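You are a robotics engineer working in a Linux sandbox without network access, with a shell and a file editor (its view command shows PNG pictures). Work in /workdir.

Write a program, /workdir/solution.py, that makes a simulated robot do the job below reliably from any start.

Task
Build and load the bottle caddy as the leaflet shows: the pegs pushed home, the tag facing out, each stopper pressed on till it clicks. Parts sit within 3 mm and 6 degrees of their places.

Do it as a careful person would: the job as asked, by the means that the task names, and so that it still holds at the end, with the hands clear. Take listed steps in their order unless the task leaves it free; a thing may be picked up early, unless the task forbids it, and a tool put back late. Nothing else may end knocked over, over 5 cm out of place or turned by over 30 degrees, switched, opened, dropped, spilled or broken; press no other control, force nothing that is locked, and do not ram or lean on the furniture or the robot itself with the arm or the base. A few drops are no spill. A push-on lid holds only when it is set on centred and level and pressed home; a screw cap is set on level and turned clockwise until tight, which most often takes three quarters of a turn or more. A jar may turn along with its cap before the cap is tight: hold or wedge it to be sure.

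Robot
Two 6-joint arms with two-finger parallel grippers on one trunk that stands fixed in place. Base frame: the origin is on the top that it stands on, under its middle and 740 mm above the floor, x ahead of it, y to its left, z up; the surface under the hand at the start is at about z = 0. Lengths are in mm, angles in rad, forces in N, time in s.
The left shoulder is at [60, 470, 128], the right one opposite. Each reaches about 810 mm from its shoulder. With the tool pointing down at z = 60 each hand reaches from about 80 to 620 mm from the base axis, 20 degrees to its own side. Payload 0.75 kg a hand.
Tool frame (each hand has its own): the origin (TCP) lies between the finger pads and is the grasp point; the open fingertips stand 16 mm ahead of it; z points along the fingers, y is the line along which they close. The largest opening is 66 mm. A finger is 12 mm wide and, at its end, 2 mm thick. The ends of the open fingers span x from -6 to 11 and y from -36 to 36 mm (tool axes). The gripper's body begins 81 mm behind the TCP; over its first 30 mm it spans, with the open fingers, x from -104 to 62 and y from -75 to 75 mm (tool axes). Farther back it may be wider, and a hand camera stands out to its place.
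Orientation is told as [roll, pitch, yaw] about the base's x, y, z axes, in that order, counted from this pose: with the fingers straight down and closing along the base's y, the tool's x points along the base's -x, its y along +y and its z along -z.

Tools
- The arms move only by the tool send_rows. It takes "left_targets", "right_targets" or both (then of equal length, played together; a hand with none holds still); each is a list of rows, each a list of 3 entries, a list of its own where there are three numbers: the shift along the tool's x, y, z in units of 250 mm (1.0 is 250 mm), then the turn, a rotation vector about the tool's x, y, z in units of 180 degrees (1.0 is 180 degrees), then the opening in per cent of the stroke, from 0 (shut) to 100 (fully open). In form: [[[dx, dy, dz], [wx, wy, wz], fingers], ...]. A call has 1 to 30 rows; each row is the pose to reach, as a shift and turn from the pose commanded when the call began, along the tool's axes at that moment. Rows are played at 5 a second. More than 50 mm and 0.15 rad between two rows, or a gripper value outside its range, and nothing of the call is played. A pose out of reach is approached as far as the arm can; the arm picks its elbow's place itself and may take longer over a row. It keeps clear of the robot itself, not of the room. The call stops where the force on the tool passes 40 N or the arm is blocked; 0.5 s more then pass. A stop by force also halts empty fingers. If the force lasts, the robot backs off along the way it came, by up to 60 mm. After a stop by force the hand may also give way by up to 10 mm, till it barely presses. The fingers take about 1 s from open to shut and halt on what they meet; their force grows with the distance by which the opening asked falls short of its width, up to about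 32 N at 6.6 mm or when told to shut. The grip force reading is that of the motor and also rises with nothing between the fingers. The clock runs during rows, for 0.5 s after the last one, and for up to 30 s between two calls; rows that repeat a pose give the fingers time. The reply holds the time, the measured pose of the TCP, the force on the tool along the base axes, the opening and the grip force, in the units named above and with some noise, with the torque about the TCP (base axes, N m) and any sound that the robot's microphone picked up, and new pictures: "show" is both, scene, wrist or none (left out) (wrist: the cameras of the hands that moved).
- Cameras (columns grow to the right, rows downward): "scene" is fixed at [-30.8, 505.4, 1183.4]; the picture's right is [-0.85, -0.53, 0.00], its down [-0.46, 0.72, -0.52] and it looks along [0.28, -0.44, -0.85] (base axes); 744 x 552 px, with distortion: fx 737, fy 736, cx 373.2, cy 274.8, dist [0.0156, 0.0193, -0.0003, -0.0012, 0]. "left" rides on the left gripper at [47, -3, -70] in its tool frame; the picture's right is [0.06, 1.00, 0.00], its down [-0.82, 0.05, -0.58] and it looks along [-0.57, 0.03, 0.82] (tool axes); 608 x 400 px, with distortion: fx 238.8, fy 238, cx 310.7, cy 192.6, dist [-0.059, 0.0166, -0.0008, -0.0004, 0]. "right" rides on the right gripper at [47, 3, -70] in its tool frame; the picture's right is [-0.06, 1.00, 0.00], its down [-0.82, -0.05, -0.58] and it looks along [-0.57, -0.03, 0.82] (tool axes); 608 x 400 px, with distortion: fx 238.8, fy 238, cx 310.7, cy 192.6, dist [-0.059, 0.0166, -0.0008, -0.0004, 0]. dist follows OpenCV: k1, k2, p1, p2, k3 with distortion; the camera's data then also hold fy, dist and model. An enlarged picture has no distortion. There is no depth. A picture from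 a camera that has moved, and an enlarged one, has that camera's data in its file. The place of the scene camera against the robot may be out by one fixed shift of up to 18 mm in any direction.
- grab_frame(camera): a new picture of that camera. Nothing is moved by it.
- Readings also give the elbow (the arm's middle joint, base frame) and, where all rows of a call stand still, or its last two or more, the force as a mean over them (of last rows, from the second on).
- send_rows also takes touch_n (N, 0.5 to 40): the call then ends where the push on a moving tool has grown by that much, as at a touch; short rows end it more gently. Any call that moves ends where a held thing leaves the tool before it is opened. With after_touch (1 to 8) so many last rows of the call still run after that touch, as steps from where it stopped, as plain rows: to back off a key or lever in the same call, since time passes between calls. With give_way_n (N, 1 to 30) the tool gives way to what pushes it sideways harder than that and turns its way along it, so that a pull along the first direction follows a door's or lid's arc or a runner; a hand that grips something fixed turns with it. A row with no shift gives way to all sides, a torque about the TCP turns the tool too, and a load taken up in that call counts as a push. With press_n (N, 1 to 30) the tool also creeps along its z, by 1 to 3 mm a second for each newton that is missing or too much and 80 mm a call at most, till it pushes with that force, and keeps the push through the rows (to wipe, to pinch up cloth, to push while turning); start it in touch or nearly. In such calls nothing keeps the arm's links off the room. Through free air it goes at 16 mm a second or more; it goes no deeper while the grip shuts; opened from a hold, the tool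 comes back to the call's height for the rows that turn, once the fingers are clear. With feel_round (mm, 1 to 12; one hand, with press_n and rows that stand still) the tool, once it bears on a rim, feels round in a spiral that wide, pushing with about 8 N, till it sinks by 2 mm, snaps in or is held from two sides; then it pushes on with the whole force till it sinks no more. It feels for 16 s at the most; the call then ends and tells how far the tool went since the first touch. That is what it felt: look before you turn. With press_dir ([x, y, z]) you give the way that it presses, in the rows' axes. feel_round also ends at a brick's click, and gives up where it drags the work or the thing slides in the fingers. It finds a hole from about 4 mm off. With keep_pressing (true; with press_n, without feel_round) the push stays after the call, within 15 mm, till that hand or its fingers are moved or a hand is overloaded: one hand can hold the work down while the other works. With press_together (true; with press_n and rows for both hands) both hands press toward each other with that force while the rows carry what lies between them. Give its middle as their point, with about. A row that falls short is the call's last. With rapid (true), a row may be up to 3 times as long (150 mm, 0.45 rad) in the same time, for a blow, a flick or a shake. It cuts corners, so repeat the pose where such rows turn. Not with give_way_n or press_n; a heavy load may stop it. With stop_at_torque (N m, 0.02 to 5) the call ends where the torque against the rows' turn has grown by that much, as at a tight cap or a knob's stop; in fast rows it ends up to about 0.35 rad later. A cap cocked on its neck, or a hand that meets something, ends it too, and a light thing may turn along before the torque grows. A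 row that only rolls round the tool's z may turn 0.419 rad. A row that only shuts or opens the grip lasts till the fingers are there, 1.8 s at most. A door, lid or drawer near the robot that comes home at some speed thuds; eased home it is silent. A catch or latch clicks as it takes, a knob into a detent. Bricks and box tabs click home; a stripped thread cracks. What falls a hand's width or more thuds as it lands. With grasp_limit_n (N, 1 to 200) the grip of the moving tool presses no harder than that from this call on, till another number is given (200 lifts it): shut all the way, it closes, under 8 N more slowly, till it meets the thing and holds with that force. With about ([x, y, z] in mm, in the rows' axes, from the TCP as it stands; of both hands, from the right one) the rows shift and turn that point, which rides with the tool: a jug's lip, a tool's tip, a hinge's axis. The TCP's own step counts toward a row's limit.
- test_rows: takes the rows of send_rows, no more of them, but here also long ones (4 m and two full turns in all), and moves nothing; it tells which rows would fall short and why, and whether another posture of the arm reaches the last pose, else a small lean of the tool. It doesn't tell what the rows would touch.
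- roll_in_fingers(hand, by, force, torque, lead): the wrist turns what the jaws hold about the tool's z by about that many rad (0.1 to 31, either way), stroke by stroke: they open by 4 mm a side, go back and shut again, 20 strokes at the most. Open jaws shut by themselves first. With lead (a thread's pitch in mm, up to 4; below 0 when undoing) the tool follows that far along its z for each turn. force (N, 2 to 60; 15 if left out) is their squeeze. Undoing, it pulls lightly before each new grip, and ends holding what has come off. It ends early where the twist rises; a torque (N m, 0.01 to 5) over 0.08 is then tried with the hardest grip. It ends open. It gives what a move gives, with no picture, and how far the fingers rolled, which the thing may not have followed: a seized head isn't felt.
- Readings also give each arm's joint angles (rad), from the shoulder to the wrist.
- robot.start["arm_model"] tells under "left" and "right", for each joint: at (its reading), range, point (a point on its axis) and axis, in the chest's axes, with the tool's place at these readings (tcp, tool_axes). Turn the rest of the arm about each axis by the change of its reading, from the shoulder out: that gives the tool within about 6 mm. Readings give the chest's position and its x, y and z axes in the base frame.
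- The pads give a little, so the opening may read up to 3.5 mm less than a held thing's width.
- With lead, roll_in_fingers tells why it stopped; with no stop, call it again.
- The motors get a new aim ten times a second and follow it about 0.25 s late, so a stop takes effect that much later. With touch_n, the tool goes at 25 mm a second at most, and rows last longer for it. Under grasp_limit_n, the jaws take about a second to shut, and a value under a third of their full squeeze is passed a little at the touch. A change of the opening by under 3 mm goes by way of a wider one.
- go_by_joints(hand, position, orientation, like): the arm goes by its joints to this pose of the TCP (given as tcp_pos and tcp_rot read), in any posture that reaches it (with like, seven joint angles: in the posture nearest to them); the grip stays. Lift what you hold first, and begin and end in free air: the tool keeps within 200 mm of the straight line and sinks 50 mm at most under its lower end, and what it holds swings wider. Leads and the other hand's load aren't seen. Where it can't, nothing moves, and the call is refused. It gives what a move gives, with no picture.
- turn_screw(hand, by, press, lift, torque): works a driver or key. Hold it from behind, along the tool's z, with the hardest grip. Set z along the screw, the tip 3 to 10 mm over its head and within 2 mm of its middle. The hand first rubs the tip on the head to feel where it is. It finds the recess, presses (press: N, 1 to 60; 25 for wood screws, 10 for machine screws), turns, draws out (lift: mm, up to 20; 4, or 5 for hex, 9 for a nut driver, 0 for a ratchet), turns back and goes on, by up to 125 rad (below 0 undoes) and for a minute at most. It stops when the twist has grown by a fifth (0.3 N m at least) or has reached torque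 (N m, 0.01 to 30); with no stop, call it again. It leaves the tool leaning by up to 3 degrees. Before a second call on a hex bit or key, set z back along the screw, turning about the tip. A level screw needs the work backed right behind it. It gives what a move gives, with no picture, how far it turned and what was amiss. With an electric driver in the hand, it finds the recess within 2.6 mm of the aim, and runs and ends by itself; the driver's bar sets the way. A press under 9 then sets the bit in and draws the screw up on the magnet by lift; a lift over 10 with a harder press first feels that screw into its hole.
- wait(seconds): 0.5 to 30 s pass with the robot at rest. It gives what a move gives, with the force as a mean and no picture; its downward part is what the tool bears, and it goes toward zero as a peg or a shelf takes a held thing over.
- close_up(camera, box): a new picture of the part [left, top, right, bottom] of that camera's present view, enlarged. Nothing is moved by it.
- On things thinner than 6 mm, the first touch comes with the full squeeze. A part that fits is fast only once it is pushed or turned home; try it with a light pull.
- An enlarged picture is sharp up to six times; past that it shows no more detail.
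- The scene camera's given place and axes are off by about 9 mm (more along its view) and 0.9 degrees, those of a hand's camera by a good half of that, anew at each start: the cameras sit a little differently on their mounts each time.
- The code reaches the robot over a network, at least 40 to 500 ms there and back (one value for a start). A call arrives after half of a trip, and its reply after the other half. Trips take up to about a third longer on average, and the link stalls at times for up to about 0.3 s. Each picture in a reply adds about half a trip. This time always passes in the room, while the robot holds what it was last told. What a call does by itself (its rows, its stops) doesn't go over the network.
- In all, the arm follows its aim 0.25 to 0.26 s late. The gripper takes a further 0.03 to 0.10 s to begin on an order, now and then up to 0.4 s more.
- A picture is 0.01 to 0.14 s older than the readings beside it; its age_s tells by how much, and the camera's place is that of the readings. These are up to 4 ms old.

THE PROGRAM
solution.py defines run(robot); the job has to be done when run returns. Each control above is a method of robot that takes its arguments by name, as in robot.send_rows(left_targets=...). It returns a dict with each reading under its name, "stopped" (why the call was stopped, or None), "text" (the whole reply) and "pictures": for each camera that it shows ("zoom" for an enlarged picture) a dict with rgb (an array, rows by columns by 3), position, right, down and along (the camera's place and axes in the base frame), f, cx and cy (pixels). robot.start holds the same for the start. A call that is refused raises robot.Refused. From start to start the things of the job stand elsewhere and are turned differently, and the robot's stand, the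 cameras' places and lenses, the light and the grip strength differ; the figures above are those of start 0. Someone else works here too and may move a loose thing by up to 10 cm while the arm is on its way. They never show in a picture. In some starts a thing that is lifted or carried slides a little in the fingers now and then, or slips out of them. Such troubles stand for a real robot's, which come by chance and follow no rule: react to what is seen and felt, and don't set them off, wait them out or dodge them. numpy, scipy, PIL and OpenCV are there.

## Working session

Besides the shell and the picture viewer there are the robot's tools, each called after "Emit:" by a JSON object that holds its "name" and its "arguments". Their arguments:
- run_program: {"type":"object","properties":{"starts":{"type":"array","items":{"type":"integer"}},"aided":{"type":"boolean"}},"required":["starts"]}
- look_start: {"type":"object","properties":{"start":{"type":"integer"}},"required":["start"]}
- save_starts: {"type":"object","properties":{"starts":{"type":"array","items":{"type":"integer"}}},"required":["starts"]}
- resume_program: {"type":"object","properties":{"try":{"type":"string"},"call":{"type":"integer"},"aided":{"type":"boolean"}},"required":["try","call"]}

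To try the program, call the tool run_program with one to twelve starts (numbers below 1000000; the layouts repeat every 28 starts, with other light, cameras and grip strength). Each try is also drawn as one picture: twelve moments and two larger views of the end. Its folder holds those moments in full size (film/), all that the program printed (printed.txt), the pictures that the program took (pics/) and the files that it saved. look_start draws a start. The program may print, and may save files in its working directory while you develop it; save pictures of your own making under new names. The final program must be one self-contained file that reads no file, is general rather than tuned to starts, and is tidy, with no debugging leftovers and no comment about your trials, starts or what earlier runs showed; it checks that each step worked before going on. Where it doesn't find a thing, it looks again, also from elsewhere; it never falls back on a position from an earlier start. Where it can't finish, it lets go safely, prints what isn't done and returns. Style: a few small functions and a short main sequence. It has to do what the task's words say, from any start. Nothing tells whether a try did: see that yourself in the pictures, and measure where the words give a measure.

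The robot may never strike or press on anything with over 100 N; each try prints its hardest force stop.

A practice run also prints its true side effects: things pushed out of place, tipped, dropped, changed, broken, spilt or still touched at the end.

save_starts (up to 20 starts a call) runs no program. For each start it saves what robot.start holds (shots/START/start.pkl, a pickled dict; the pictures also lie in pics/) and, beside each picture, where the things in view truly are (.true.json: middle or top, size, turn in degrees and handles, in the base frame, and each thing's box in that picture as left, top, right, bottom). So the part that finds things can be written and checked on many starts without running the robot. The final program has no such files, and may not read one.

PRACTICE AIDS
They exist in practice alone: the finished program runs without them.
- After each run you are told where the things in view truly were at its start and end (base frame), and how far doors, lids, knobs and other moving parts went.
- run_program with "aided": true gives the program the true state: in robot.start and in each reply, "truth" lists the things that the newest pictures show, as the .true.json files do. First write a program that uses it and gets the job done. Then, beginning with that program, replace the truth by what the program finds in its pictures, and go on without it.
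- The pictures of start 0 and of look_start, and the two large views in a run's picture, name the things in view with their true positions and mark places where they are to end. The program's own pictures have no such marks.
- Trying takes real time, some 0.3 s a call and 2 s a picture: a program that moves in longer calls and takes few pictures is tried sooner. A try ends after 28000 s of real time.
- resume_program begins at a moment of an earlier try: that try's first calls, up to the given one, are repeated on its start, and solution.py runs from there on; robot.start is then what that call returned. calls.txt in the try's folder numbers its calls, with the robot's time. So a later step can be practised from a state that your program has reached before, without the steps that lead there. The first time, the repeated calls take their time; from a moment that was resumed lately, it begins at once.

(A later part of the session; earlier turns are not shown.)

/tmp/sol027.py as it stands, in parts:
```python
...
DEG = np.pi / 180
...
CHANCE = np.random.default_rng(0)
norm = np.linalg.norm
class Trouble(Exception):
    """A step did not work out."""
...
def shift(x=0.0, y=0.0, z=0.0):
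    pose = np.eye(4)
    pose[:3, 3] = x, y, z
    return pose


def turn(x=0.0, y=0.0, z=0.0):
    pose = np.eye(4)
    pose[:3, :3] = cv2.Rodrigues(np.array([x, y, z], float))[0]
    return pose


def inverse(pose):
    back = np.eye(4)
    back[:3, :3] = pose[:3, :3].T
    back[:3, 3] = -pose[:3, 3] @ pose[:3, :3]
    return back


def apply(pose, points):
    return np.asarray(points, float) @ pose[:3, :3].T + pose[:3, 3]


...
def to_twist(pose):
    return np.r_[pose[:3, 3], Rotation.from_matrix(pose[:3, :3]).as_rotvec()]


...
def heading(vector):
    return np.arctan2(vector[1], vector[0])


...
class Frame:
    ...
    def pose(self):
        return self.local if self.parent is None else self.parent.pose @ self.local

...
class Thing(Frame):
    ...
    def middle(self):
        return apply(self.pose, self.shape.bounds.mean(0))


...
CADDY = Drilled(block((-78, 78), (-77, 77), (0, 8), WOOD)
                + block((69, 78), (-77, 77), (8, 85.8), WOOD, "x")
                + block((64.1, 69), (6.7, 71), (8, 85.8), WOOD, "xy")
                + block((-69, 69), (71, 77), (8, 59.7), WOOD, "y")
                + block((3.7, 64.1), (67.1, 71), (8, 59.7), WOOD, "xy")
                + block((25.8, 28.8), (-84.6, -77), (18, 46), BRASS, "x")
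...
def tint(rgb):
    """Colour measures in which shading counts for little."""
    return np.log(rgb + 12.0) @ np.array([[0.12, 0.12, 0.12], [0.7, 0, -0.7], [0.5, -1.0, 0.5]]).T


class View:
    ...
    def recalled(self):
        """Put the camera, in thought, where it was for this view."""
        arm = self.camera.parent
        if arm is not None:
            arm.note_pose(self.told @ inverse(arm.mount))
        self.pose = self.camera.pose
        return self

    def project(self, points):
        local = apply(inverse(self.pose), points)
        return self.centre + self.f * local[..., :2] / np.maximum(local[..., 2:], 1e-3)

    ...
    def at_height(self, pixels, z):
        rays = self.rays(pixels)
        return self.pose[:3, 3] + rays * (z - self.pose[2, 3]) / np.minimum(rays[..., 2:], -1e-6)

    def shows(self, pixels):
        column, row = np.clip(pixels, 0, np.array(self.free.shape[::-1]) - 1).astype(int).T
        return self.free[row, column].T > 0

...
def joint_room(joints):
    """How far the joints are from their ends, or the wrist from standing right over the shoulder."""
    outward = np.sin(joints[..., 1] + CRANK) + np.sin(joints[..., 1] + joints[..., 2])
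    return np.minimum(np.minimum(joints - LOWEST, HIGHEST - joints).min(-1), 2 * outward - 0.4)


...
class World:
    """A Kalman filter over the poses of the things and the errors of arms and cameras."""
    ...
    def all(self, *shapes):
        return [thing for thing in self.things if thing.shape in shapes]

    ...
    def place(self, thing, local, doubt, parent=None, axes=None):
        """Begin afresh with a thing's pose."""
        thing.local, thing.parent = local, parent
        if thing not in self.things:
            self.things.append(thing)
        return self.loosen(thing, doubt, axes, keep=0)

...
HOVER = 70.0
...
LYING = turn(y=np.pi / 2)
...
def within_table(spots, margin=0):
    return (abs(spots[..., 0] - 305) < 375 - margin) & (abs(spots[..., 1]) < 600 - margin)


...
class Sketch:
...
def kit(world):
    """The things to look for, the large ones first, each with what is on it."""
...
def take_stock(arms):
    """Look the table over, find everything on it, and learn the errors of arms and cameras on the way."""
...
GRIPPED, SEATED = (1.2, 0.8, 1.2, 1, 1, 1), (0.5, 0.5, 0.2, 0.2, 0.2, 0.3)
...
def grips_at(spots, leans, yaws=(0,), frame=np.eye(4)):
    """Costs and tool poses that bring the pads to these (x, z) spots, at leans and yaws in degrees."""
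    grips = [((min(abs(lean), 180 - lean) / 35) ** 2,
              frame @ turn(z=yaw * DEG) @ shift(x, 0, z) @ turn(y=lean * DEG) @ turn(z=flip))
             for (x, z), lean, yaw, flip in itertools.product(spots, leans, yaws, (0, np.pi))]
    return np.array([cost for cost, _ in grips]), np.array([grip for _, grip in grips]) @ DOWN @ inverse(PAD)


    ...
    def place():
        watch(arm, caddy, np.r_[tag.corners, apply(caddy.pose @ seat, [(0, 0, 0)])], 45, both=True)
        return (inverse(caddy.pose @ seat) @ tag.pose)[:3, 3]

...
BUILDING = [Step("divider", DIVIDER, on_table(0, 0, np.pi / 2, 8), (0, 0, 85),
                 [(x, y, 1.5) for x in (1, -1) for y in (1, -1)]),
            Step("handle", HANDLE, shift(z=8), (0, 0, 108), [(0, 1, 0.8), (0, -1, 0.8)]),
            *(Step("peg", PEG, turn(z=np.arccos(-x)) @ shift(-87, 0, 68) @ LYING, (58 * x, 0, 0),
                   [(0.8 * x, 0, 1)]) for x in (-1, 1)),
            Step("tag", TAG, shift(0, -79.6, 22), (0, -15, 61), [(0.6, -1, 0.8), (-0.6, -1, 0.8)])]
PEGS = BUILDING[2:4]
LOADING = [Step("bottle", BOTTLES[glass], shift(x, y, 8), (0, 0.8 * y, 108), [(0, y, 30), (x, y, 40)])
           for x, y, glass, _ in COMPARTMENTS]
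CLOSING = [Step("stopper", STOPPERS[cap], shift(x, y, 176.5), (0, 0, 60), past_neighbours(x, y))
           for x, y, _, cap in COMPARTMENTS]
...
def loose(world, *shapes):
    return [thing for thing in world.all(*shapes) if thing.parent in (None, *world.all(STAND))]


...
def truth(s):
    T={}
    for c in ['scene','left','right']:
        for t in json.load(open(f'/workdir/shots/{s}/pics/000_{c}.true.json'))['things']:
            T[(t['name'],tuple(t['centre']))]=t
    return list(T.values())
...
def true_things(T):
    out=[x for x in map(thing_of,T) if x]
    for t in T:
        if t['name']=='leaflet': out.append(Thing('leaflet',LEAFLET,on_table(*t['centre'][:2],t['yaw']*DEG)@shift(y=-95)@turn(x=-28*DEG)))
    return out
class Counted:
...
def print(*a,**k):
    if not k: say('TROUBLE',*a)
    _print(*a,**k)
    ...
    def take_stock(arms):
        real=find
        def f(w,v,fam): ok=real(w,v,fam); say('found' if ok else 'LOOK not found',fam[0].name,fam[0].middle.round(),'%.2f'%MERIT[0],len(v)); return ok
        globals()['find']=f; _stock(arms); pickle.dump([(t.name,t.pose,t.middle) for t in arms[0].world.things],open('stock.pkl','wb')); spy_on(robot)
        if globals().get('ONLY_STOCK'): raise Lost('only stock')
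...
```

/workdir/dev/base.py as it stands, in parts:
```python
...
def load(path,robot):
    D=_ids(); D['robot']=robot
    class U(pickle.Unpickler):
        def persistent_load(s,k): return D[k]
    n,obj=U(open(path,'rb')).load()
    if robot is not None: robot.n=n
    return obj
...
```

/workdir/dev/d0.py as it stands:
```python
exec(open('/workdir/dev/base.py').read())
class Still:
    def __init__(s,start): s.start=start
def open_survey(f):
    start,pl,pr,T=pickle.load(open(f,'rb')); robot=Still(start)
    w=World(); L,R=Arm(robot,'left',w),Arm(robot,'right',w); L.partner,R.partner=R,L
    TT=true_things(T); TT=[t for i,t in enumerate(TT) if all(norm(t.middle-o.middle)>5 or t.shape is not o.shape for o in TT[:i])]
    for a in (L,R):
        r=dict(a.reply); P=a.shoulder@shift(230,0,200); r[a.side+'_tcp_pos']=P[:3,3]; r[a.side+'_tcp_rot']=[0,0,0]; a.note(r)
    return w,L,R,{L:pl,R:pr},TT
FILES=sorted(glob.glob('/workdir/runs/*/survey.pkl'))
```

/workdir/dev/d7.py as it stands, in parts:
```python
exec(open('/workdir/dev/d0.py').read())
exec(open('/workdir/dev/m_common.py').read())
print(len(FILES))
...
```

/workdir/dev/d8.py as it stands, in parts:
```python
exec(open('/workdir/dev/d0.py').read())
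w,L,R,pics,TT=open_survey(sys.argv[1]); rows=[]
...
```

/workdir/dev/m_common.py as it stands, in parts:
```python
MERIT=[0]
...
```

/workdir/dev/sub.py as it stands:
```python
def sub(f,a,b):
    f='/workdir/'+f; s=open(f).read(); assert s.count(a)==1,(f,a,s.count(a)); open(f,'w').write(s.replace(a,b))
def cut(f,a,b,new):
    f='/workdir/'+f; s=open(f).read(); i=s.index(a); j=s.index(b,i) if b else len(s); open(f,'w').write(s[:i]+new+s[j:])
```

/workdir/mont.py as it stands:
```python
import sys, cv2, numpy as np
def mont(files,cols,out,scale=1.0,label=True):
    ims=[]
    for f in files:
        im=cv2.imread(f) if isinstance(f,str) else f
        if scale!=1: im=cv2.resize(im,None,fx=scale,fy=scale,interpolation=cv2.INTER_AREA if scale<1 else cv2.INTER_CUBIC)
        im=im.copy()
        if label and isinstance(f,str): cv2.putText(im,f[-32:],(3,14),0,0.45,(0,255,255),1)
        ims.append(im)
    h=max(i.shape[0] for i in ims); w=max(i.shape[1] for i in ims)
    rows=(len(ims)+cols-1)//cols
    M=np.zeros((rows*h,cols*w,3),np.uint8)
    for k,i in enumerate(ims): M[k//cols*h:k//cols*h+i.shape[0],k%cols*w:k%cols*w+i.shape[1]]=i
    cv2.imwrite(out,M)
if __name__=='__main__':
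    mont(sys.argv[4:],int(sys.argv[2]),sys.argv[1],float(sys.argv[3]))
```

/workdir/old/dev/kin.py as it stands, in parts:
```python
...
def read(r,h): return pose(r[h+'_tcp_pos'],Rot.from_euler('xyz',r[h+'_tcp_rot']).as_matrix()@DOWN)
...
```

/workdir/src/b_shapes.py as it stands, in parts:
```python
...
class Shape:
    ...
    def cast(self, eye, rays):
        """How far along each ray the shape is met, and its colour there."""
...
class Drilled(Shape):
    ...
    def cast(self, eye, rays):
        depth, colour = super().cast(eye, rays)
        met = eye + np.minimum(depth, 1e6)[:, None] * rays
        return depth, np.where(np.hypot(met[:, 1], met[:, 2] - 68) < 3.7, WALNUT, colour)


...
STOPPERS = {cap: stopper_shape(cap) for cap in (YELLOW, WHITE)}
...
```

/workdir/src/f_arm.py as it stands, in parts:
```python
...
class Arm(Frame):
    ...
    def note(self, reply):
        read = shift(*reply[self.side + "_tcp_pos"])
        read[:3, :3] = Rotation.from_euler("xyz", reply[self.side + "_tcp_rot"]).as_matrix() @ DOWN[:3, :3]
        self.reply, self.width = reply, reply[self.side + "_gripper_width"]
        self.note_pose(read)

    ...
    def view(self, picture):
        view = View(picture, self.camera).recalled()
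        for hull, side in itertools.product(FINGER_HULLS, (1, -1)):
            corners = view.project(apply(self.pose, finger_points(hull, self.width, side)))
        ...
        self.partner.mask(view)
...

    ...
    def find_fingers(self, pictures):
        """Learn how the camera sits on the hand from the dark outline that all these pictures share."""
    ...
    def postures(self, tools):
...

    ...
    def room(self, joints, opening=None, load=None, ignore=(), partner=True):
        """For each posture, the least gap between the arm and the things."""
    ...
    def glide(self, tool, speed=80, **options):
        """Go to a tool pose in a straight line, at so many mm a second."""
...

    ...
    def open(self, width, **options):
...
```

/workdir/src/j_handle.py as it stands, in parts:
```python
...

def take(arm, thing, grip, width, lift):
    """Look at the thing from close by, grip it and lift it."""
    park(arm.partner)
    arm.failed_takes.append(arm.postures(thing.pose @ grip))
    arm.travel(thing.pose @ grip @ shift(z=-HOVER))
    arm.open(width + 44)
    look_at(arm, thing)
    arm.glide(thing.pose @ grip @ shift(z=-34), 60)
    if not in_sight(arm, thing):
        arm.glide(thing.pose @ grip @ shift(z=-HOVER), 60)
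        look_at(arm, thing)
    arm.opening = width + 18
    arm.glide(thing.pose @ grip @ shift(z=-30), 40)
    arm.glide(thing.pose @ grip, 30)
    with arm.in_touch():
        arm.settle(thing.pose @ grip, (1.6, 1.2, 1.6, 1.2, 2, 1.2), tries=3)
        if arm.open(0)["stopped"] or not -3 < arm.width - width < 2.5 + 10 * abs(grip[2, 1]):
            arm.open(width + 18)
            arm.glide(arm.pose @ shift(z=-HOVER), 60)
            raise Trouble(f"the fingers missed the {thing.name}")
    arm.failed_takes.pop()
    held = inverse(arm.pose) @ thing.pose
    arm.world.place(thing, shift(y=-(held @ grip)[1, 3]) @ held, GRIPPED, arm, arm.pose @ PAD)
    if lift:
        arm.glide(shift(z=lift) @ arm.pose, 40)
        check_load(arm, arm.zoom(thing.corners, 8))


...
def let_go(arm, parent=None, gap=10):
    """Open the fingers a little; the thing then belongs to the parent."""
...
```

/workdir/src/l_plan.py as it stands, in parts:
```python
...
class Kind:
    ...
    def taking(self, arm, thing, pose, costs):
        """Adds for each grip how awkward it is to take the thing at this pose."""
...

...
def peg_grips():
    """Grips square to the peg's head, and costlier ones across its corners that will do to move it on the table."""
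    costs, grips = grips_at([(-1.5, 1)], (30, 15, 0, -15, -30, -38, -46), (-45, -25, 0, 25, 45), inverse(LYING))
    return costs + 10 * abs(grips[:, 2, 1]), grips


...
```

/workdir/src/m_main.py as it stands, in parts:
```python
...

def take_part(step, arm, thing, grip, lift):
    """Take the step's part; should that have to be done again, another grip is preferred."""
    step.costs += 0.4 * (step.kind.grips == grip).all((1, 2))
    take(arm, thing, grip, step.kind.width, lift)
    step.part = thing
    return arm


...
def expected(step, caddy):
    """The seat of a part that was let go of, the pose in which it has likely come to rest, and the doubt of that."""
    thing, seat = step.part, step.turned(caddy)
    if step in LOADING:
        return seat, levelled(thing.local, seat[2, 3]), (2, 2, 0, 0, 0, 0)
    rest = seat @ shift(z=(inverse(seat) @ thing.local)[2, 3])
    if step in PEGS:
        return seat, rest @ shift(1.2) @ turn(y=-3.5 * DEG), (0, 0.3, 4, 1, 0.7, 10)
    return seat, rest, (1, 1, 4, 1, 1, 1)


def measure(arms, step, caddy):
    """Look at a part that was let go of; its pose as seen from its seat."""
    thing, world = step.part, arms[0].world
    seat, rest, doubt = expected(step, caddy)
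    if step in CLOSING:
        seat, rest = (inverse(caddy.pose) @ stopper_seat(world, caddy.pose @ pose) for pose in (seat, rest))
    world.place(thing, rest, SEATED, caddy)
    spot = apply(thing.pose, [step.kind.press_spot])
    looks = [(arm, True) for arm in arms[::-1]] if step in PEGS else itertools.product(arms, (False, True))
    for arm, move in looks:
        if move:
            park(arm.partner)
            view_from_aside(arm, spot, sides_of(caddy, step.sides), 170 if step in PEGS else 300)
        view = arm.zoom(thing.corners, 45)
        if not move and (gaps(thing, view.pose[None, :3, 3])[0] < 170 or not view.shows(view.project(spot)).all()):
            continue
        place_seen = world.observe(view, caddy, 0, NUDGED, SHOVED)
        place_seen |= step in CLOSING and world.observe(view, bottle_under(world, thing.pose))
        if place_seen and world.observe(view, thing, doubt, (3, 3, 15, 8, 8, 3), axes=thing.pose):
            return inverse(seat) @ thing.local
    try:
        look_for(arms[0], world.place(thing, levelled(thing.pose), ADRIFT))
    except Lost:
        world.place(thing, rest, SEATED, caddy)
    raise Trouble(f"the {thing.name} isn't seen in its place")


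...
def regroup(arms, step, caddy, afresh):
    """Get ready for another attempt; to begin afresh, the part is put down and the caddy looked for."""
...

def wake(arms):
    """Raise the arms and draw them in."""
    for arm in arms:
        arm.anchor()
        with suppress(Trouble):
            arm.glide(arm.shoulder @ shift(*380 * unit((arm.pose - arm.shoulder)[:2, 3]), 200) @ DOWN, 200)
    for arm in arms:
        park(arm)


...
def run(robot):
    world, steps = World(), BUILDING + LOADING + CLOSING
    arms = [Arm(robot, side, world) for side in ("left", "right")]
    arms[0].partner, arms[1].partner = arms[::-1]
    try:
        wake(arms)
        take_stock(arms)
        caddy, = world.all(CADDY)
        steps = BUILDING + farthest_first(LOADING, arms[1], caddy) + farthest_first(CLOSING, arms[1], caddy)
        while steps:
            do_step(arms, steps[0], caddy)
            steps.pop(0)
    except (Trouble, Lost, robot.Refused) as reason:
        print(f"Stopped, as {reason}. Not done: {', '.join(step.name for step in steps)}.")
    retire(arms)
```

View /workdir/v/a.png

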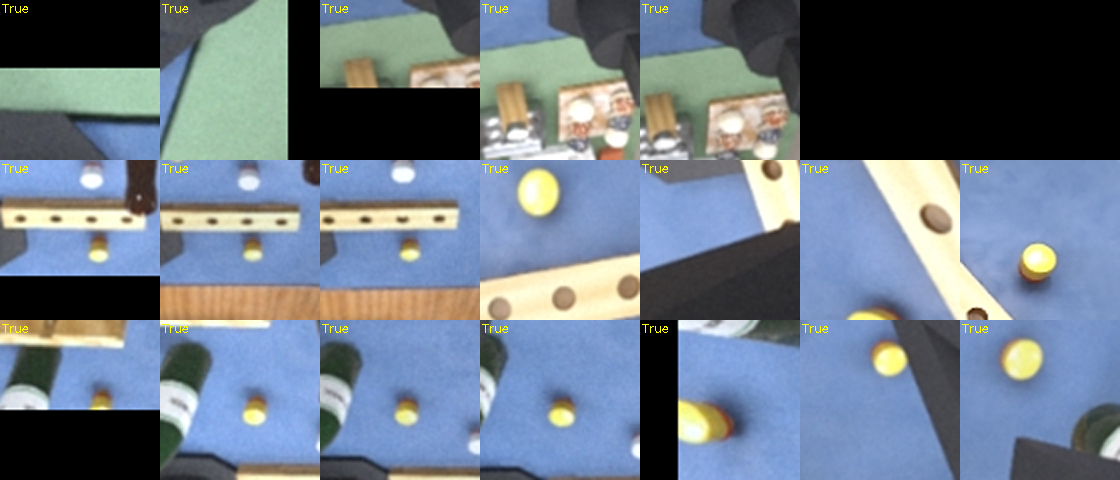

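```bash
cd /workdir && grep -n "COLOURS\b.*=\|^TABLE" -A3 src/b_shapes.py | head -12; ls runs/*/survey.pkl | wc -l; cat > dev/d9.py <<'E'
# take_stock offline on surveys: merit, best edge share, error against the layout's truth; tints of the stoppers' tops
exec(open('/workdir/dev/d0.py').read())
exec(open('/workdir/dev/m_common.py').read())
SH=[]; _m=World.match
def matched(w,v,t,*a,**k):
    m=_m(w,v,t,*a,**k); SH.append((t,(m.count>=14)*m.share)); return m
World.match=matched
for f in sys.argv[1:]:
    w,L,R,pics,_=open_survey(f); s=int(f.split('start')[1].split('/')[0]); TT=true_things(truth(s%28)); log=[]; start=L.robot.start; V=[]; t0=time.time()
    survey=lambda a:pics[a]
    def overhead_view(arms,real=globals().setdefault('_ov',overhead_view)):
        L.robot.grab_frame=lambda camera:start; old=[a.reply for a in arms]
        if 'parked' not in start: [a.note(start) for a in arms]
        v=real(arms); [a.note(r) for a,r in zip(arms,old)]; return v
    def search(arms,views,fam,tries,real=globals().setdefault('_se',search)):
        V[:]=views; SH.clear(); ok=real(arms,views,fam,0); t=fam[0]
        log.append((t.name,ok,MERIT[0],max([x for q,x in SH if q is t],default=0),min([norm(o.middle-t.middle) for o in TT if o.shape is t.shape],default=-1),t.middle)); return True
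    take_stock([L,R]); tints={}
    for t in w.all(*STOPPERS.values()):
        for v in V:
            v.recalled(); u=np.round(v.project(apply(t.pose,np.c_[CHANCE.uniform(-8,8,(12,2)),np.full(12,28)]))).astype(int)
            if v.shows(u).all() and t.pose[2,2]>0.9 and (v.cast(u,w.things)[0]>v.cast(u,[t])[0]-1).all():
                T=tint(v.soft); spots=v.at_height(np.dstack(np.indices(v.free.shape)[::-1]),0); tab=T[within_table(spots)&(v.free>0)]
                tints.setdefault(t.name,[]).append(np.median(T[u[:,1],u[:,0]],0)-np.median(tab[tab[:,1]<=np.percentile(tab[:,1],35)],axis=0))
    pickle.dump((log,tints),open(f.replace('survey.pkl','d9.pkl'),'wb'))
    print(f[5:-11],'%.0fs'%(time.time()-t0),*['%s m%.1f s%.2f e%.0f%s'%(n[:8],m,sh,e,'' if ok else ' MISSING') for n,ok,m,sh,e,_ in log if n not in('leaflet','block') and(not ok or m<1 or sh<0.75 or e>15)],flush=True)
E
F=$(ls runs/02[0-9]*/survey.pkl | grep -v 028_); echo $F | wc -w
(echo $F | xargs -n 50 -P 2 python3 dev/d9.py > v/d9.txt 2>&1 &) ; sleep 240; cat v/d9.txt
```

```text
5:COLOURS = np.array([(80, 112, 165), (190, 155, 105), (150, 110, 25), (80, 45, 33), (42, 44, 50),
6-                    (175, 55, 60), (225, 185, 40), (215, 215, 220), (58, 36, 30), (28, 62, 36), (130, 100, 62)], float)
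7:TABLE, WOOD, BRASS, WALNUT, SLATE, RED, YELLOW, WHITE, BROWN, GREEN, SHADED_WOOD = range(11)
8-
9-
10-def block(xs, ys, zs, colour, mirror=""):
109
84
020_start112 46s peg m0.6 s1.00 e2 yellow s m0.7 s1.00 e4
026_start199 52s
020_start118 34s stand m0.9 s0.95 e8 white st m2.1 s0.53 e278 white st m1.9 s0.86 e237 yellow s m0.3 s0.95 e9 yellow s m0.3 s0.89 e82
026_start203 38s
020_start120 32s stand m0.9 s0.97 e11 peg m0.8 s1.00 e3 yellow s m0.7 s0.81 e6
026_start206 33s stand m0.3 s0.87 e18
020_start121 34s stand m1.0 s0.96 e29 peg m0.7 s0.95 e3
026_start209 37s yellow s m0.6 s0.89 e1
020_start122 41s stand m0.5 s0.90 e24
026_start210 41s yellow s m1.0 s0.79 e3
020_start123 48s stand m0.6 s0.96 e2 brown bo m0.8 s0.99 e4 white st m0.8 s0.90 e8 yellow s m0.9 s1.00 e-1
```

```bash
cd /workdir && cat > dev/t7.py <<'E'
exec(open('/workdir/dev/base.py').read())
for d in ('027_start238','029_start251'):
    arms,parts=load('/workdir/runs/'+d+'/step12.ck',None)
    w=arms[0].world; c,=w.all(CADDY)
    for s,p in zip(BUILDING+LOADING+CLOSING,parts): s.part=p
    for s in CLOSING:
        if s.part is None: s.part=loose(w,s.shape)[0]; w.place(s.part,s.seat,SEATED,c)
    s=PEGS[0]; w.place(s.part,s.seat@shift(1.2)@turn(y=-3.5*DEG),SEATED,c); print(d,s.part.middle.round(),c.middle.round())
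    for a in arms:
        for lean in (0,-8,-15,-22,-30,-38,-46,-55,-65):
            _,G=grips_at([(-1.5,1)],[lean],frame=inverse(LYING)); out=[]
            for g in G:
                J=a.postures(np.array([s.part.pose@g,s.part.pose@g@shift(z=-HOVER)]))
                if joint_room(J).min()>-0.12: out.append('%s %s'%(joint_room(J),a.room(J,35,ignore=[s.part],partner=False).round(1)))
            if out: print(' ',a.side,lean,*out)
E
python3 dev/t7.py
```

```text
027_start238 [ 454. -110.   68.] [389. -74.  43.]
  right 0 [0.44 0.24] [-3.2 16.1] [0.43 0.22] [-20.4  21.2]
  right -8 [ 0.37 -0.03] [-2.6 29.6] [ 0.36 -0.07] [-16.5  31.1]
029_start251 [378.  83.  67.] [307.  60.  43.]
  left 0 [0.61 0.57] [-3.2 16.7] [0.6  0.57] [-19.9  20.4]
  left -8 [0.56 0.47] [-3.5 30. ] [0.55 0.47] [-17.5  30.6]
  left -15 [0.51 0.37] [ 0.7 38.8] [0.5  0.37] [-5.8 38.1]
  left -22 [0.45 0.26] [ 4.7 46.2] [0.45 0.25] [ 2.5 45.5]
  left -30 [0.38 0.08] [ 4.5 54.2] [0.37 0.06] [ 3.9 50.3]
```

```bash
cd /workdir && python3 - <<'E'
exec(open('/workdir/dev/sub.py').read())
sub('src/j_handle.py','''def take(arm, thing, grip, width, lift):
    """Look at the thing from close by, grip it and lift it."""''','''def take(arm, thing, grip, width, lift, squeeze=200):
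    """Look at the thing from close by, grip it with so many newtons at most, and lift it."""''')
sub('src/j_handle.py','''        if arm.open(0)["stopped"] or not -3 < arm.width - width < 2.5 + 10 * abs(grip[2, 1]):''','''        arm.open(0, grasp_limit_n=squeeze)
        if arm.reply["stopped"] or not -3 < arm.width - width < 2.5 + 10 * abs(grip[2, 1]):''')
sub('src/l_plan.py','''    costs, grips = grips_at([(-1.5, 1)], (30, 15, 0, -15, -30, -38, -46), (-45, -25, 0, 25, 45), inverse(LYING))''','''    costs, grips = grips_at([(-1.5, 1)], (30, 15, 0, -15, -22, -30, -38, -46), (-45, -25, 0, 25, 45), inverse(LYING))''')
sub('src/m_main.py','''def take_part(step''','''DROOPED = shift(1.2) @ turn(y=-3.5 * DEG)


def take_part(step''')
sub('src/m_main.py',"return seat, rest @ shift(1.2) @ turn(y=-3.5 * DEG), (0, 0.3, 4, 1, 0.7, 10)","return seat, rest @ DROOPED, (0, 0.3, 4, 1.5, 0.7, 10)")
sub('src/m_main.py','''def wake(arms):''','''def pinch_peg(arms, step, caddy):
    """Pinch a peg's head lightly, which turns it square in its hole; returns the arm that did it."""
    peg = arms[0].world.place(step.part, step.seat @ DROOPED, SEATED, caddy)
    costs = np.array([step.kind.taking(arm, peg, peg.pose, step.costs) for arm in arms])
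    if costs.min() == np.inf:
        raise Trouble("no hand reaches the peg")
    hand, grip = np.unravel_index(costs.argmin(), costs.shape)
    take(arms[hand], peg, step.kind.grips[grip], step.kind.width, 0, squeeze=4)
    let_go(arms[hand], caddy, gap=26)
    arms[hand].glide(arms[hand].pose @ shift(z=-40), 50)


def square_pegs(arms, caddy):
    """The pegs roll in their holes while the caddy is loaded: pinch them till both are seen to sit square."""
    askew, unseen = set(PEGS), set(PEGS)
    for attempt, step in enumerate(PEGS * 7):
        try:
            if step in askew:
                askew, unseen = askew - {step}, set(PEGS)
                pinch_peg(arms, step, caddy)
            elif step in unseen:
                offset = measure(arms, step, caddy)
                if norm(offset[:3, 3]) < 3 and norm(to_twist(offset)[3:]) < min(6, 5 + attempt / 8) * DEG:
                    unseen.remove(step)
                else:
                    askew.add(step)
        except (Trouble, arms[0].robot.Refused) as trouble:
            print(f"{step.name}: {trouble}")
            regroup(arms, step, caddy, afresh=False)
    if unseen:
        print("Not done: a peg is put in, but isn't seen within 3 mm and 6 degrees of its place.")


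def wake(arms):''')
sub('src/m_main.py','''    """Pinch a peg's head lightly, which turns it square in its hole; returns the arm that did it."""''','''    """Pinch a peg's head lightly, which turns it square in its hole."""''')
sub('src/m_main.py','''    looks = [(arm, True) for arm in arms[::-1]] if step in PEGS else itertools.product(arms, (False, True))
    for arm, move in looks:''','''    if step in PEGS:
        arms = sorted(arms, key=lambda arm: (arm.shoulder[:3, 3] - spot[0]) @ thing.pose[:3, 2])
    for arm, move in itertools.product(arms, [True] if step in PEGS else [False, True]):''')
sub('src/m_main.py','''            steps.pop(0)
    except (Trouble, Lost, robot.Refused) as reason:
        print(f"Stopped, as {reason}. Not done: {', '.join(step.name for step in steps)}.")''','''            steps.pop(0)
        square_pegs(arms, caddy)
    except (Trouble, Lost, robot.Refused) as reason:
        print(f"Stopped, as {reason}. Not done:", *(f"{step.name}," for step in steps), "setting the pegs square.")''')
E
sleep 500; cat v/d9.txt | tail -n +12
```

```text
026_start215 41s peg m0.8 s0.98 e6
020_start124 38s stand m0.9 s0.97 e11
026_start216 44s stand m0.6 s0.96 e2 peg m0.9 s0.99 e4 peg m0.7 s1.00 e3
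020_start125 34s stand m0.9 s0.93 e5 peg m0.7 s1.00 e6 yellow s m0.3 s0.85 e2
026_start217 40s stand m0.5 s0.97 e5 yellow s m1.6 s1.00 e158 yellow s m1.0 s1.00 e6
020_start127 34s green bo m0.2 s0.00 e490 MISSING white st m1.0 s0.87 e3
026_start220 40s
020_start129 39s yellow s m0.9 s0.90 e2
026_start222 36s peg m1.0 s0.99 e2
020_start130 39s peg m0.8 s1.00 e3 white st m0.8 s0.94 e3 yellow s m1.0 s1.00 e1
027_start225 37s
020_start133 35s stand m0.5 s0.95 e24 yellow s m2.0 s1.00 e155 yellow s m0.9 s1.00 e8
027_start228 45s
022_start121 40s stand m0.7 s0.97 e29 peg m1.0 s0.98 e3 peg m0.9 s0.95 e4
027_start229 48s stand m0.5 s0.97 e-1
022_start127 42s stand m0.8 s0.99 e4
027_start230 44s
022_start141 43s stand m0.9 s0.93 e-1
022_start142 36s
027_start232 37s peg m0.9 s1.00 e1 yellow s m0.8 s0.96 e4
027_start233 40s stand m0.8 s0.91 e26 peg m0.9 s1.00 e2 peg m0.8 s0.98 e3
022_start143 43s
027_start235 40s stand m0.7 s0.94 e1
022_start145 47s stand m0.6 s0.98 e-1
027_start236 54s yellow s m0.9 s0.78 e8
022_start147 49s
```

```bash
cd /workdir && sleep 570; cat v/d9.txt | tail -n +38 | sed 's/stand m[^ ]* s[^ ]* e[-0-9]*//; s/peg m0.[6-9] s[01].[09][0-9] e[0-9]\b//g' | awk 'NF>2'
```

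```text
027_start238 38s yellow s m1.0 s0.86 e3
022_start156 38s  green bo m0.5 s0.98 e3
027_start240 32s yellow s m0.7 s1.00 e2
022_start159 35s yellow s m1.0 s1.00 e1
029_start242 32s  yellow s m0.8 s0.33 e837
029_start243 35s yellow s m0.8 s1.00 e2
024_start141 43s yellow s m1.0 s1.00 e2
029_start245 50s  yellow s m2.3 s1.00 e158
029_start247 51s white st m0.7 s0.99 e2
024_start153 41s  yellow s m0.6 s0.91 e2
024_start161 30s  yellow s m1.9 s1.00 e156
029_start249 31s yellow s m1.0 s0.90 e5
024_start163 30s white st m0.8 s0.88 e3 yellow s m0.5 s1.00 e0
029_start250 29s yellow s m0.7 s0.94 e5
024_start164 30s  white st m1.9 s0.71 e4
029_start251 30s  caddy m3.3 s1.00 e20 green bo m2.4 s1.00 e28 brown bo m1.5 s0.98 e22 green bo m1.9 s0.95 e29 brown bo m0.6 s0.87 e47 peg m1.3 s0.97 e18 white st m1.0 s0.81 e23 white st m0.4 s0.50 e277 yellow s m0.3 s0.98 e40 yellow s m0.0 s0.00 e355 MISSING
024_start166 29s yellow s m0.7 s1.00 e6
```

```bash
cd /workdir && sleep 200; wc -l v/d9.txt; grep -E "found|LOOK" runs/029_start251/log.txt | cut -c1-60 | tr '\n' '|'; echo; python3 - <<'E'
import pickle,glob,numpy as np
np.set_printoptions(precision=0,suppress=True,linewidth=200)
T={}; S={}
for f in sorted(glob.glob('/workdir/runs/*/d9.pkl')):
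    log,t=pickle.load(open(f,'rb'))
    for k,v in t.items(): T.setdefault(k,[]).extend(v)
    if '242' in f or '_start118' in f or '251' in f: print(f[-20:],(100*np.array(t.get('yellow stopper',[]))).round().astype(int).tolist())
    for n,ok,m,sh,e,_ in log:
        if ok: S.setdefault(n,[]).append((m,sh))
for k,v in T.items(): print(k,len(v)); print(np.percentile(100*np.array(v),[0.5,2,5,25,50,75,95,98,99.5],axis=0).T)
np.set_printoptions(precision=2)
for k,v in S.items(): v=np.array(v); print(k,len(v),np.sort(v[:,0])[:6],np.sort(v[:,1])[:8])
E
```

```text
74 v/d9.txt
found stand [339. 247. 15.] 0.67 15|found caddy [311. 58. 43.] 3.50 15|found leaflet [633. -3. 1.] 1.23 15|found green bottle [ 436. -150. 89.] 2.98 15|found brown bottle [ 140. -154. 89.] 2.05 15|found green bottle [ 162. -260. 89.] 2.61 15|found brown bottle [ 248. -466. 89.] 1.27 15|found block [ 337. -369. 8.] 3.60 15|found peg [166. 249. 9.] 1.75 15|found peg [465. 164. 9.] 1.58 15|found white stopper [425. -58. 14.] 3.39 15|found white stopper [ 411. -228. 14.] 2.76 15|found yellow stopper [343. -92. 14.] 1.26 15|found yellow stopper [ 543. -287. 14.] 0.71 15|LOOK_FOR white stopper [ 411. -224. 14.] c555|found white stopper [ 427. -146. 14.] 0.77 2|
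/020_start118/d9.pkl [[9, 71, -27], [8, 65, -24], [11, 69, -26], [10, 87, -37], [11, 81, -35], [11, 80, -35], [11, 79, -34], [15, 56, -20], [0, 1, 0], [3, 0, 0]]
/029_start242/d9.pkl [[10, 54, -17], [15, 65, -26], [13, 67, -28], [14, 51, -17], [13, 63, -26], [14, 58, -23]]
/029_start251/d9.pkl []
white stopper 1184
[[-6. 12. 15. 19. 22. 24. 27. 29. 32.]
 [ 3. 25. 27. 30. 32. 34. 38. 39. 40.]
 [-5. -5. -5. -4. -3. -2. -1. -1.  1.]]
yellow stopper 1090
[[ -4.   1.   5.  11.  13.  15.  18.  20.  21.]
 [ 44.  48.  53.  65.  75.  88. 107. 114. 121.]
 [-49. -47. -43. -35. -28. -22. -16. -14. -11.]]
stand 74 [0.35 0.41 0.48 0.48 0.54 0.55] [0.87 0.89 0.9  0.9  0.91 0.91 0.92 0.93]
caddy 74 [1.93 2.07 2.54 2.67 2.69 2.77] [0.87 0.89 0.89 0.9  0.9  0.9  0.9  0.9 ]
leaflet 74 [0.51 0.52 0.88 0.94 0.99 1.  ] [0.   0.74 0.8  0.84 0.86 0.93 0.97 0.98]
green bottle 147 [0.54 1.18 1.22 1.22 1.37 1.46] [0.83 0.83 0.84 0.84 0.85 0.85 0.86 0.86]
brown bottle 148 [0.58 0.84 1.09 1.1  1.13 1.3 ] [0.87 0.87 0.89 0.89 0.89 0.89 0.9  0.9 ]
block 74 [0.26 0.62 1.22 1.54 1.89 2.  ] [1. 1. 1. 1. 1. 1. 1. 1.]
peg 148 [0.57 0.66 0.67 0.7  0.72 0.72] [0.94 0.95 0.95 0.95 0.96 0.97 0.97 0.97]
white stopper 148 [0.43 0.67 0.73 0.82 0.84 0.85] [0.5  0.53 0.71 0.73 0.75 0.76 0.76 0.78]
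yellow stopper 147 [0.27 0.27 0.28 0.3  0.5  0.55] [0.33 0.78 0.79 0.81 0.81 0.83 0.85 0.86]
```

```bash
cd /workdir && python3 - <<'E'
exec(open('/workdir/dev/base.py').read())
for f,s in (('020_start118',118),('029_start251',251),('020_start127',127)):
    log,t=pickle.load(open(f'/workdir/runs/{f}/d9.pkl','rb'))
    print(f,*['%s %.1f %.2f %s|'%(n[:8],m,sh,p[:2].round()) for n,ok,m,sh,e,p in log])
    print(' true',*['%s %s|'%(t.name[:12],t.middle[:2].round()) for t in true_things(truth(s%28))])
E
grep -E "found|LOOK" runs/020_start118/log.txt | cut -c1-60 | tail -7| tr '\n' '|'
```

```text
020_start118 stand 0.9 0.95 [331. 264.]| caddy 2.5 0.87 [376.  50.]| leaflet 0.5 1.00 [642.  38.]| green bo 2.9 0.96 [ 374. -135.]| brown bo 1.6 0.96 [142. -59.]| green bo 1.5 0.94 [ 471. -125.]| brown bo 1.1 0.93 [ 307. -266.]| block 0.6 1.00 [ 266. -352.]| peg 1.1 0.98 [495. 238.]| peg 1.0 0.99 [309. 460.]| white st 2.1 0.53 [454.  64.]| white st 1.9 0.86 [453.  14.]| yellow s 0.3 0.95 [ 150. -229.]| yellow s 0.3 0.89 [  78. -243.]|
 true bottle caddy [384.  53.]| cross divide [333. 267.]| handle board [388. 270.]| chalk tag [284. 264.]| locking peg [311. 461.]| locking peg [498. 242.]| small brown  [151. -56.]| small brown  [ 316. -259.]| small green  [ 381. -129.]| small green  [ 476. -119.]| yellow stopp [ 158. -226.]| yellow stopp [ 401. -199.]| white stoppe [ 146. -343.]| white stoppe [ 307. -172.]| stopper bloc [ 338. -365.]| slotted boar [338. 267.]|
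029_start251 stand 0.7 0.95 [338. 246.]| caddy 3.3 1.00 [307.  65.]| leaflet 0.9 0.86 [631. -47.]| green bo 2.4 1.00 [ 425. -159.]| brown bo 1.5 0.98 [ 126. -155.]| green bo 1.9 0.95 [ 138. -265.]| brown bo 0.6 0.87 [ 238. -508.]| block 2.2 1.00 [ 312. -378.]| peg 1.3 0.97 [456. 154.]| peg 1.1 0.99 [159. 249.]| white st 1.0 0.81 [408. -68.]| white st 0.4 0.50 [552. 192.]| yellow s 0.3 0.98 [ 523. -319.]| yellow s 0.0 0.00 [0. 0.]|
 true bottle caddy [324.  76.]| cross divide [345. 258.]| handle board [400. 261.]| chalk tag [296. 256.]| locking peg [467. 168.]| locking peg [168. 254.]| small brown  [ 146. -148.]| small brown  [ 248. -462.]| small green  [ 165. -254.]| small green  [ 445. -140.]| yellow stopp [344. -87.]| yellow stopp [ 541. -283.]| white stoppe [426. -54.]| white stoppe [ 410. -224.]| slotted boar [350. 259.]| stopper bloc [ 338. -365.]|
020_start127 stand 1.0 0.99 [427. 246.]| caddy 5.0 0.92 [309.  29.]| leaflet 0.5 0.00 [603.  45.]| green bo 1.7 0.93 [ 598. -298.]| brown bo 5.3 0.97 [ 462. -235.]| green bo 0.2 0.00 [0. 0.]| brown bo 3.2 0.98 [ 159. -188.]| block 4.6 1.00 [ 338. -365.]| peg 1.5 0.98 [208. 469.]| peg 1.0 0.98 [570. 331.]| white st 1.5 1.00 [ 273. -492.]| white st 1.0 0.87 [ 513. -464.]| yellow s 1.7 1.00 [ 302. -147.]| yellow s 1.7 1.00 [ 430. -144.]|
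 true bottle caddy [310.  30.]| cross divide [425. 251.]| handle board [478. 238.]| chalk tag [377. 263.]| locking peg [570. 330.]| locking peg [207. 467.]| small brown  [ 461. -234.]| small brown  [ 159. -186.]| small green  [484. -77.]| small green  [ 598. -298.]| yellow stopp [ 428. -143.]| yellow stopp [ 301. -147.]| white stoppe [ 272. -490.]| white stoppe [ 510. -463.]| stopper bloc [ 338. -365.]| slotted boar [429. 250.]|
found peg [497. 242. 9.] 1.12 15|found white stopper [ 306. -174. 14.] 3.19 15|found white stopper [ 145. -347. 14.] 1.10 15|found yellow stopper [ 401. -201. 14.] 1.67 15|found yellow stopper [ 157. -229. 14.] 1.61 15|LOOK_FOR peg [308. 461. 9.] c134|found peg [284. 516. 9.] 1.20 2|
```

```bash
cd /workdir && grep -n "LEAFLET" src/b_shapes.py; python3 - <<'E'
exec(open('/workdir/dev/base.py').read())
for s in range(28):
    for t in truth(s):
        if t['name']=='leaflet': print(s,t['centre'][:2],t['yaw'],end='; ')
import pickle
print()
for f in sorted(glob.glob('/workdir/runs/*/d9.pkl'),key=lambda f:int(f.split('start')[1].split('/')[0])%28):
    s=int(f.split('start')[1].split('/')[0]); log,t=pickle.load(open(f,'rb'))
    print(*['%d:%.1f(%d,%d)'%(s%28,m,*p[:2]) for n,ok,m,sh,e,p in log if n=='leaflet'],end=' ')
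E
cat > dev/d10.py <<'E'
exec(open('/workdir/dev/d0.py').read())
rows=[]
for f in sys.argv[1:]:
    w,L,R,pics,TT=open_survey(f)
    ims=[cv2.resize(p['rgb'][:,:,::-1],(380,250),interpolation=cv2.INTER_AREA) for p in (pics[L][6],pics[R][6],L.robot.start['pictures']['scene'])]
    rows.append(np.hstack(ims))
cv2.imwrite('v/a.png',np.vstack(rows))
E
rm -f v/a.png; python3 dev/d10.py runs/020_start118/survey.pkl runs/029_start251/survey.pkl runs/029_start242/survey.pkl
```

```text
169:LEAFLET = Shape(block((-210, 210), (0, 3), (0, 297), WHITE), spacing=8)
170:LEAFLET_FOOT = Shape(block((-210, 210), (0, 190), (0, 2), WHITE), spacing=8)
0 [638.0, 9.0] -91.0; 1 [474.0, 151.0] -80.0; 2 [484.0, 5.0] -89.0; 5 [592.0, 90.0] -90.0; 9 [628.0, 64.0] -87.0; 10 [586.0, 6.0] -88.0; 11 [597.0, 160.0] -89.0; 13 [618.0, 140.0] -91.0; 16 [569.0, 83.0] -86.0; 18 [544.0, 6.0] -90.0; 20 [638.0, 26.0] -90.0; 21 [592.0, 90.0] -90.0; 24 [624.0, 22.0] -89.0; 
0:1.0(639,5) 0:1.4(638,6) 1:4.1(470,155) 1:4.9(473,153) 1:4.3(472,153) 2:4.8(484,6) 2:4.9(483,9) 3:1.1(618,71) 3:1.2(617,73) 4:1.1(649,39) 5:1.2(587,88) 5:1.5(592,89) 6:1.0(644,39) 6:0.5(641,37) 7:1.8(637,78) 7:1.5(634,80) 7:1.8(637,78) 7:1.8(637,78) 8:1.8(628,23) 8:1.9(632,26) 8:1.9(629,26) 9:1.1(627,68) 9:1.4(625,64) 9:1.1(622,67) 10:1.9(584,5) 10:2.2(583,8) 11:1.9(602,162) 11:2.0(602,163) 11:2.4(601,165) 12:3.7(563,-68) 12:3.5(564,-63) 13:1.9(614,143) 13:1.9(614,142) 13:1.9(613,142) 14:2.1(644,-14) 14:1.9(643,-13) 14:1.9(643,-15) 15:1.1(639,29) 15:0.9(637,25) 15:0.5(602,44) 15:1.0(639,31) 16:2.8(572,84) 16:3.1(573,85) 17:3.0(574,32) 17:2.6(574,33) 18:2.7(544,8) 18:3.2(545,8) 19:1.0(634,72) 19:1.6(634,77) 19:1.1(635,78) 20:1.7(636,23) 20:1.5(637,27) 20:1.6(642,27) 21:2.1(594,91) 21:1.9(599,94) 21:2.2(599,87) 21:2.0(595,93) 22:1.3(646,-14)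 22:1.5(646,-18) 22:1.4(652,-10) 23:1.1(641,43) 23:1.0(641,41) 23:1.3(640,40) 24:1.8(626,21) 24:1.6(624,25) 24:1.8(626,21) 24:1.7(626,23) 25:1.2(646,21) 25:1.2(646,21) 26:1.4(636,61) 26:1.5(636,59) 26:1.4(637,60) 27:0.9(631,-46) 27:1.5(644,7) 
```

View /workdir/v/a.png

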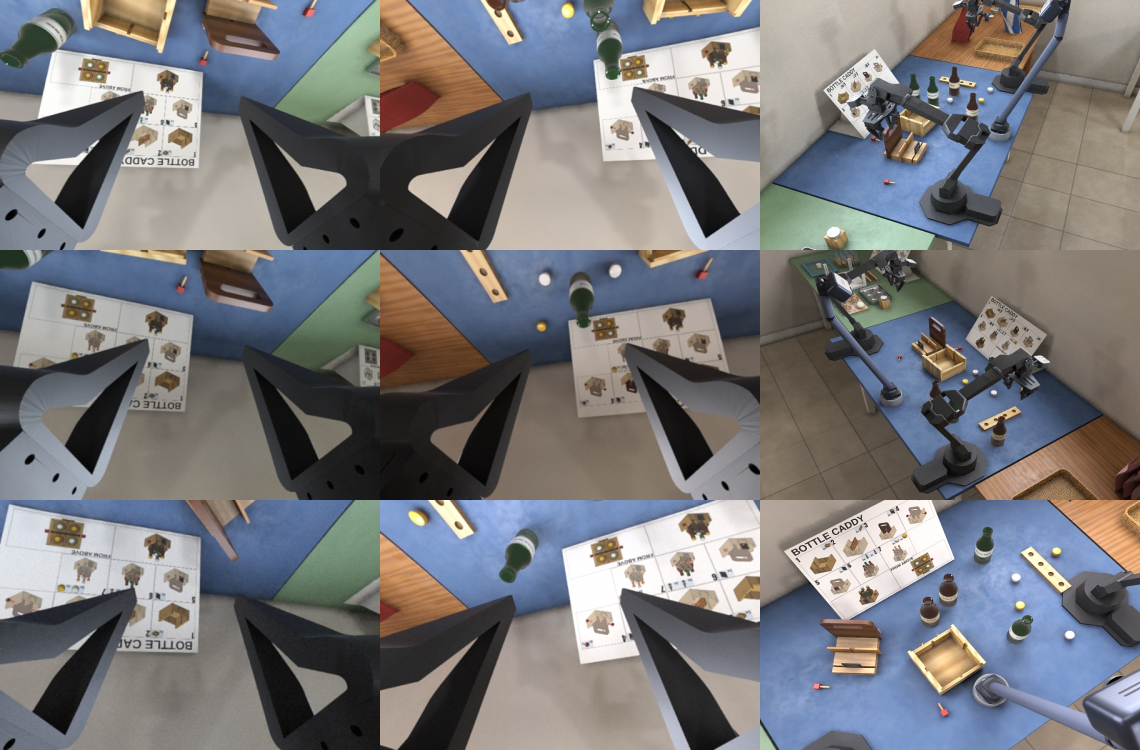

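```bash
cd /workdir && pgrep -f d9.py | wc -l; cat > dev/d11.py <<'E'
# first things of take_stock with several seeds; prints each accepted match
exec(open('/workdir/dev/d0.py').read())
exec(open('/workdir/dev/m_common.py').read())
f=sys.argv[1]; s=int(f.split('start')[1].split('/')[0]); TT=true_things(truth(s%28)); _l=World.learn; LOG=[]
def learn(w,v,t,m):
    if t.name!='fingers': LOG.append('%s%d:%.2f/%d/%.1f'%(t.name[:2],V.index(v),m.share,m.count,m.surprise))
    _l(w,v,t,m)
World.learn=learn
for seed in eval(sys.argv[2]):
    CHANCE=np.random.default_rng(seed); w,L,R,pics,_=open_survey(f); start=L.robot.start; V=[]; LOG.clear(); arms=[L,R]
    for a in arms:
        a.find_fingers(pics[a]); V+=[a.view(p) for p in pics[a]]; a.note(a.reply)
    L.robot.grab_frame=lambda camera:start; old=[a.reply for a in arms]
    if 'parked' not in start: [a.note(start) for a in arms]
    V.append(overhead_view(arms)); [a.note(r) for a,r in zip(arms,old)]; out=[]
    for fam in kit(w)[:5]:
        ok=search(arms,V,fam,0); t=fam[0]; out.append('%s %.1f %s %.0f'%(t.name[:5],MERIT[0],t.middle[:2].round(),heading(t.pose[:3,0])/DEG))
    print(seed,*out,(R.parent.offsets/DEG).round(1),(L.parent.offsets/DEG).round(1))
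    if len(sys.argv)>3: print('   ',*LOG)
E
(python3 dev/d11.py runs/029_start251/survey.pkl "range(8)" > v/x1.txt &  python3 dev/d11.py runs/020_start118/survey.pkl "range(8)" > v/x2.txt; wait); cat v/x1.txt v/x2.txt | tr -s ' '
```

```text
2
0 stand 0.7 [343. 256.] -88 caddy 3.6 [323. 77.] -174 leafl 1.4 [652. 16.] -90 green 3.9 [ 449. -138.] 94 brown 2.1 [ 149. -149.] -126 [ 0.2 -0.4 0.1 1.6 -2.7 -1.2] [-0.5 0.3 0. 3.2 0.6 -0.9]
1 stand 0.7 [342. 256.] -88 caddy 3.5 [323. 77.] -174 leafl 1.3 [650. 16.] -90 green 3.8 [ 449. -138.] -143 brown 2.1 [ 149. -149.] -96 [ 0.3 -0.3 0.1 1.5 -2.8 -1.1] [-0.4 0.3 0. 3.2 0.6 -0.9]
2 stand 0.7 [338. 249.] -89 caddy 3.6 [320. 71.] -175 leafl 1.4 [647. 8.] -91 green 3.5 [ 445. -144.] -19 brown 2.1 [ 146. -153.] -152 [ 0.1 -0.7 0.2 1.6 -2.3 -1.1] [-0.7 0.4 -0. 3.1 0.5 -0.8]
3 stand 0.7 [338. 247.] -89 caddy 3.8 [319. 69.] -175 leafl 1.3 [646. 6.] -91 green 3.5 [ 444. -146.] -23 brown 2.1 [ 145. -154.] -90 [ 0. -0.9 0.3 1.6 -2.2 -1. ] [-1. 0.3 0.1 3.1 0.4 -1. ]
4 stand 0.8 [338. 246.] -89 caddy 3.8 [319. 69.] -175 leafl 1.2 [647. 5.] -91 green 3.6 [ 444. -146.] -42 brown 2.2 [ 146. -154.] -68 [-0. -0.9 0.3 1.6 -2.3 -1. ] [-0.8 0.4 -0. 3. 0.4 -0.7]
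5 stand 0.6 [343. 256.] -88 caddy 3.4 [317. 75.] -175 leafl 0.9 [644. -30.] -92 green 2.3 [ 437. -147.] -45 brown 1.7 [ 143. -148.] -69 [ 1.5 -1.3 0.3 0.1 -0.7 4.3] [-1.1 0.1 0.2 3.2 0.6 -0.8]
6 stand 0.7 [338. 246.] -89 caddy 3.4 [307. 65.] -176 leafl 0.8 [629. -49.] -93 green 2.4 [ 422. -159.] 87 brown 1.3 [ 123. -155.] -40 [-0.7 0.1 -0. 0.4 0.1 2.9] [-2.7 0.2 -0.1 3. 0.6 -0.7]
7 stand 0.7 [342. 256.] -88 caddy 3.8 [323. 77.] -174 leafl 1.5 [650. 16.] -90 green 3.7 [ 449. -138.] -38 brown 2.1 [ 149. -148.] -67 [ 0.3 -0.3 -0. 1.5 -2.7 -1.2] [-0.4 0.3 0. 3.2 0.6 -0.9]
0 stand 1.0 [330. 263.] -88 caddy 3.5 [380. 52.] 81 leafl 0.9 [644. 41.] -90 green 4.8 [ 379. -130.] 74 brown 3.3 [148. -58.] -92 [ 1.6 0.5 0. -3.8 -0.1 1.1] [-0.3 0.2 -0.3 1.2 1.4 0.7]
1 stand 1.0 [329. 261.] -88 caddy 3.2 [379. 50.] 81 leafl 0.8 [644. 39.] -90 green 4.4 [ 378. -132.] -10 brown 3.3 [147. -59.] -90 [ 1.5 0.2 0.2 -3.8 -0.1 1.2] [-0.5 0.3 -0.3 1.2 1.4 0.7]
2 stand 0.9 [329. 261.] -88 caddy 3.2 [380. 51.] 81 leafl 0.7 [644. 39.] -90 green 4.7 [ 379. -132.] 76 brown 3.3 [148. -59.] -179 [ 1.5 0.3 0.1 -3.9 -0. 1.1] [-0.4 0.2 -0.3 1.2 1.4 0.7]
3 stand 0.9 [328. 261.] -88 caddy 3.1 [380. 51.] 81 leafl 1.0 [643. 39.] -90 green 4.7 [ 378. -132.] -63 brown 3.4 [147. -58.] 170 [ 1.6 0.3 0.2 -3.8 -0.1 1.2] [-0.5 0.2 -0.3 1.2 1.4 0.7]
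4 stand 0.8 [330. 263.] -88 caddy 3.3 [380. 52.] 81 leafl 1.1 [644. 41.] -90 green 4.6 [ 379. -130.] 8 brown 3.3 [148. -58.] 175 [ 1.6 0.4 0. -3.8 -0.1 1.1] [-0.4 0.2 -0.3 1.1 1.4 0.7]
5 stand 0.9 [329. 263.] -88 caddy 3.0 [380. 52.] 81 leafl 1.2 [644. 41.] -90 green 4.8 [ 379. -131.] -67 brown 3.2 [148. -58.] 47 [ 1.6 0.4 0.1 -3.8 -0.2 1.1] [-0.4 0.2 -0.3 1.1 1.4 0.7]
6 stand 1.1 [329. 263.] -88 caddy 3.1 [380. 52.] 81 leafl 0.9 [644. 41.] -90 green 4.5 [ 379. -130.] 106 brown 3.3 [148. -58.] -86 [ 1.6 0.4 0. -3.8 -0.1 1.1] [-0.4 0.1 -0.2 1.2 1.4 0.7]
7 stand 0.9 [330. 263.] -88 caddy 3.1 [380. 52.] 81 leafl 0.9 [645. 41.] -90 green 4.6 [ 379. -131.] -151 brown 3.3 [148. -58.] -97 [ 1.6 0.3 0.1 -3.8 -0.1 1.1] [-0.4 0.2 -0.3 1.2 1.4 0.7]
```

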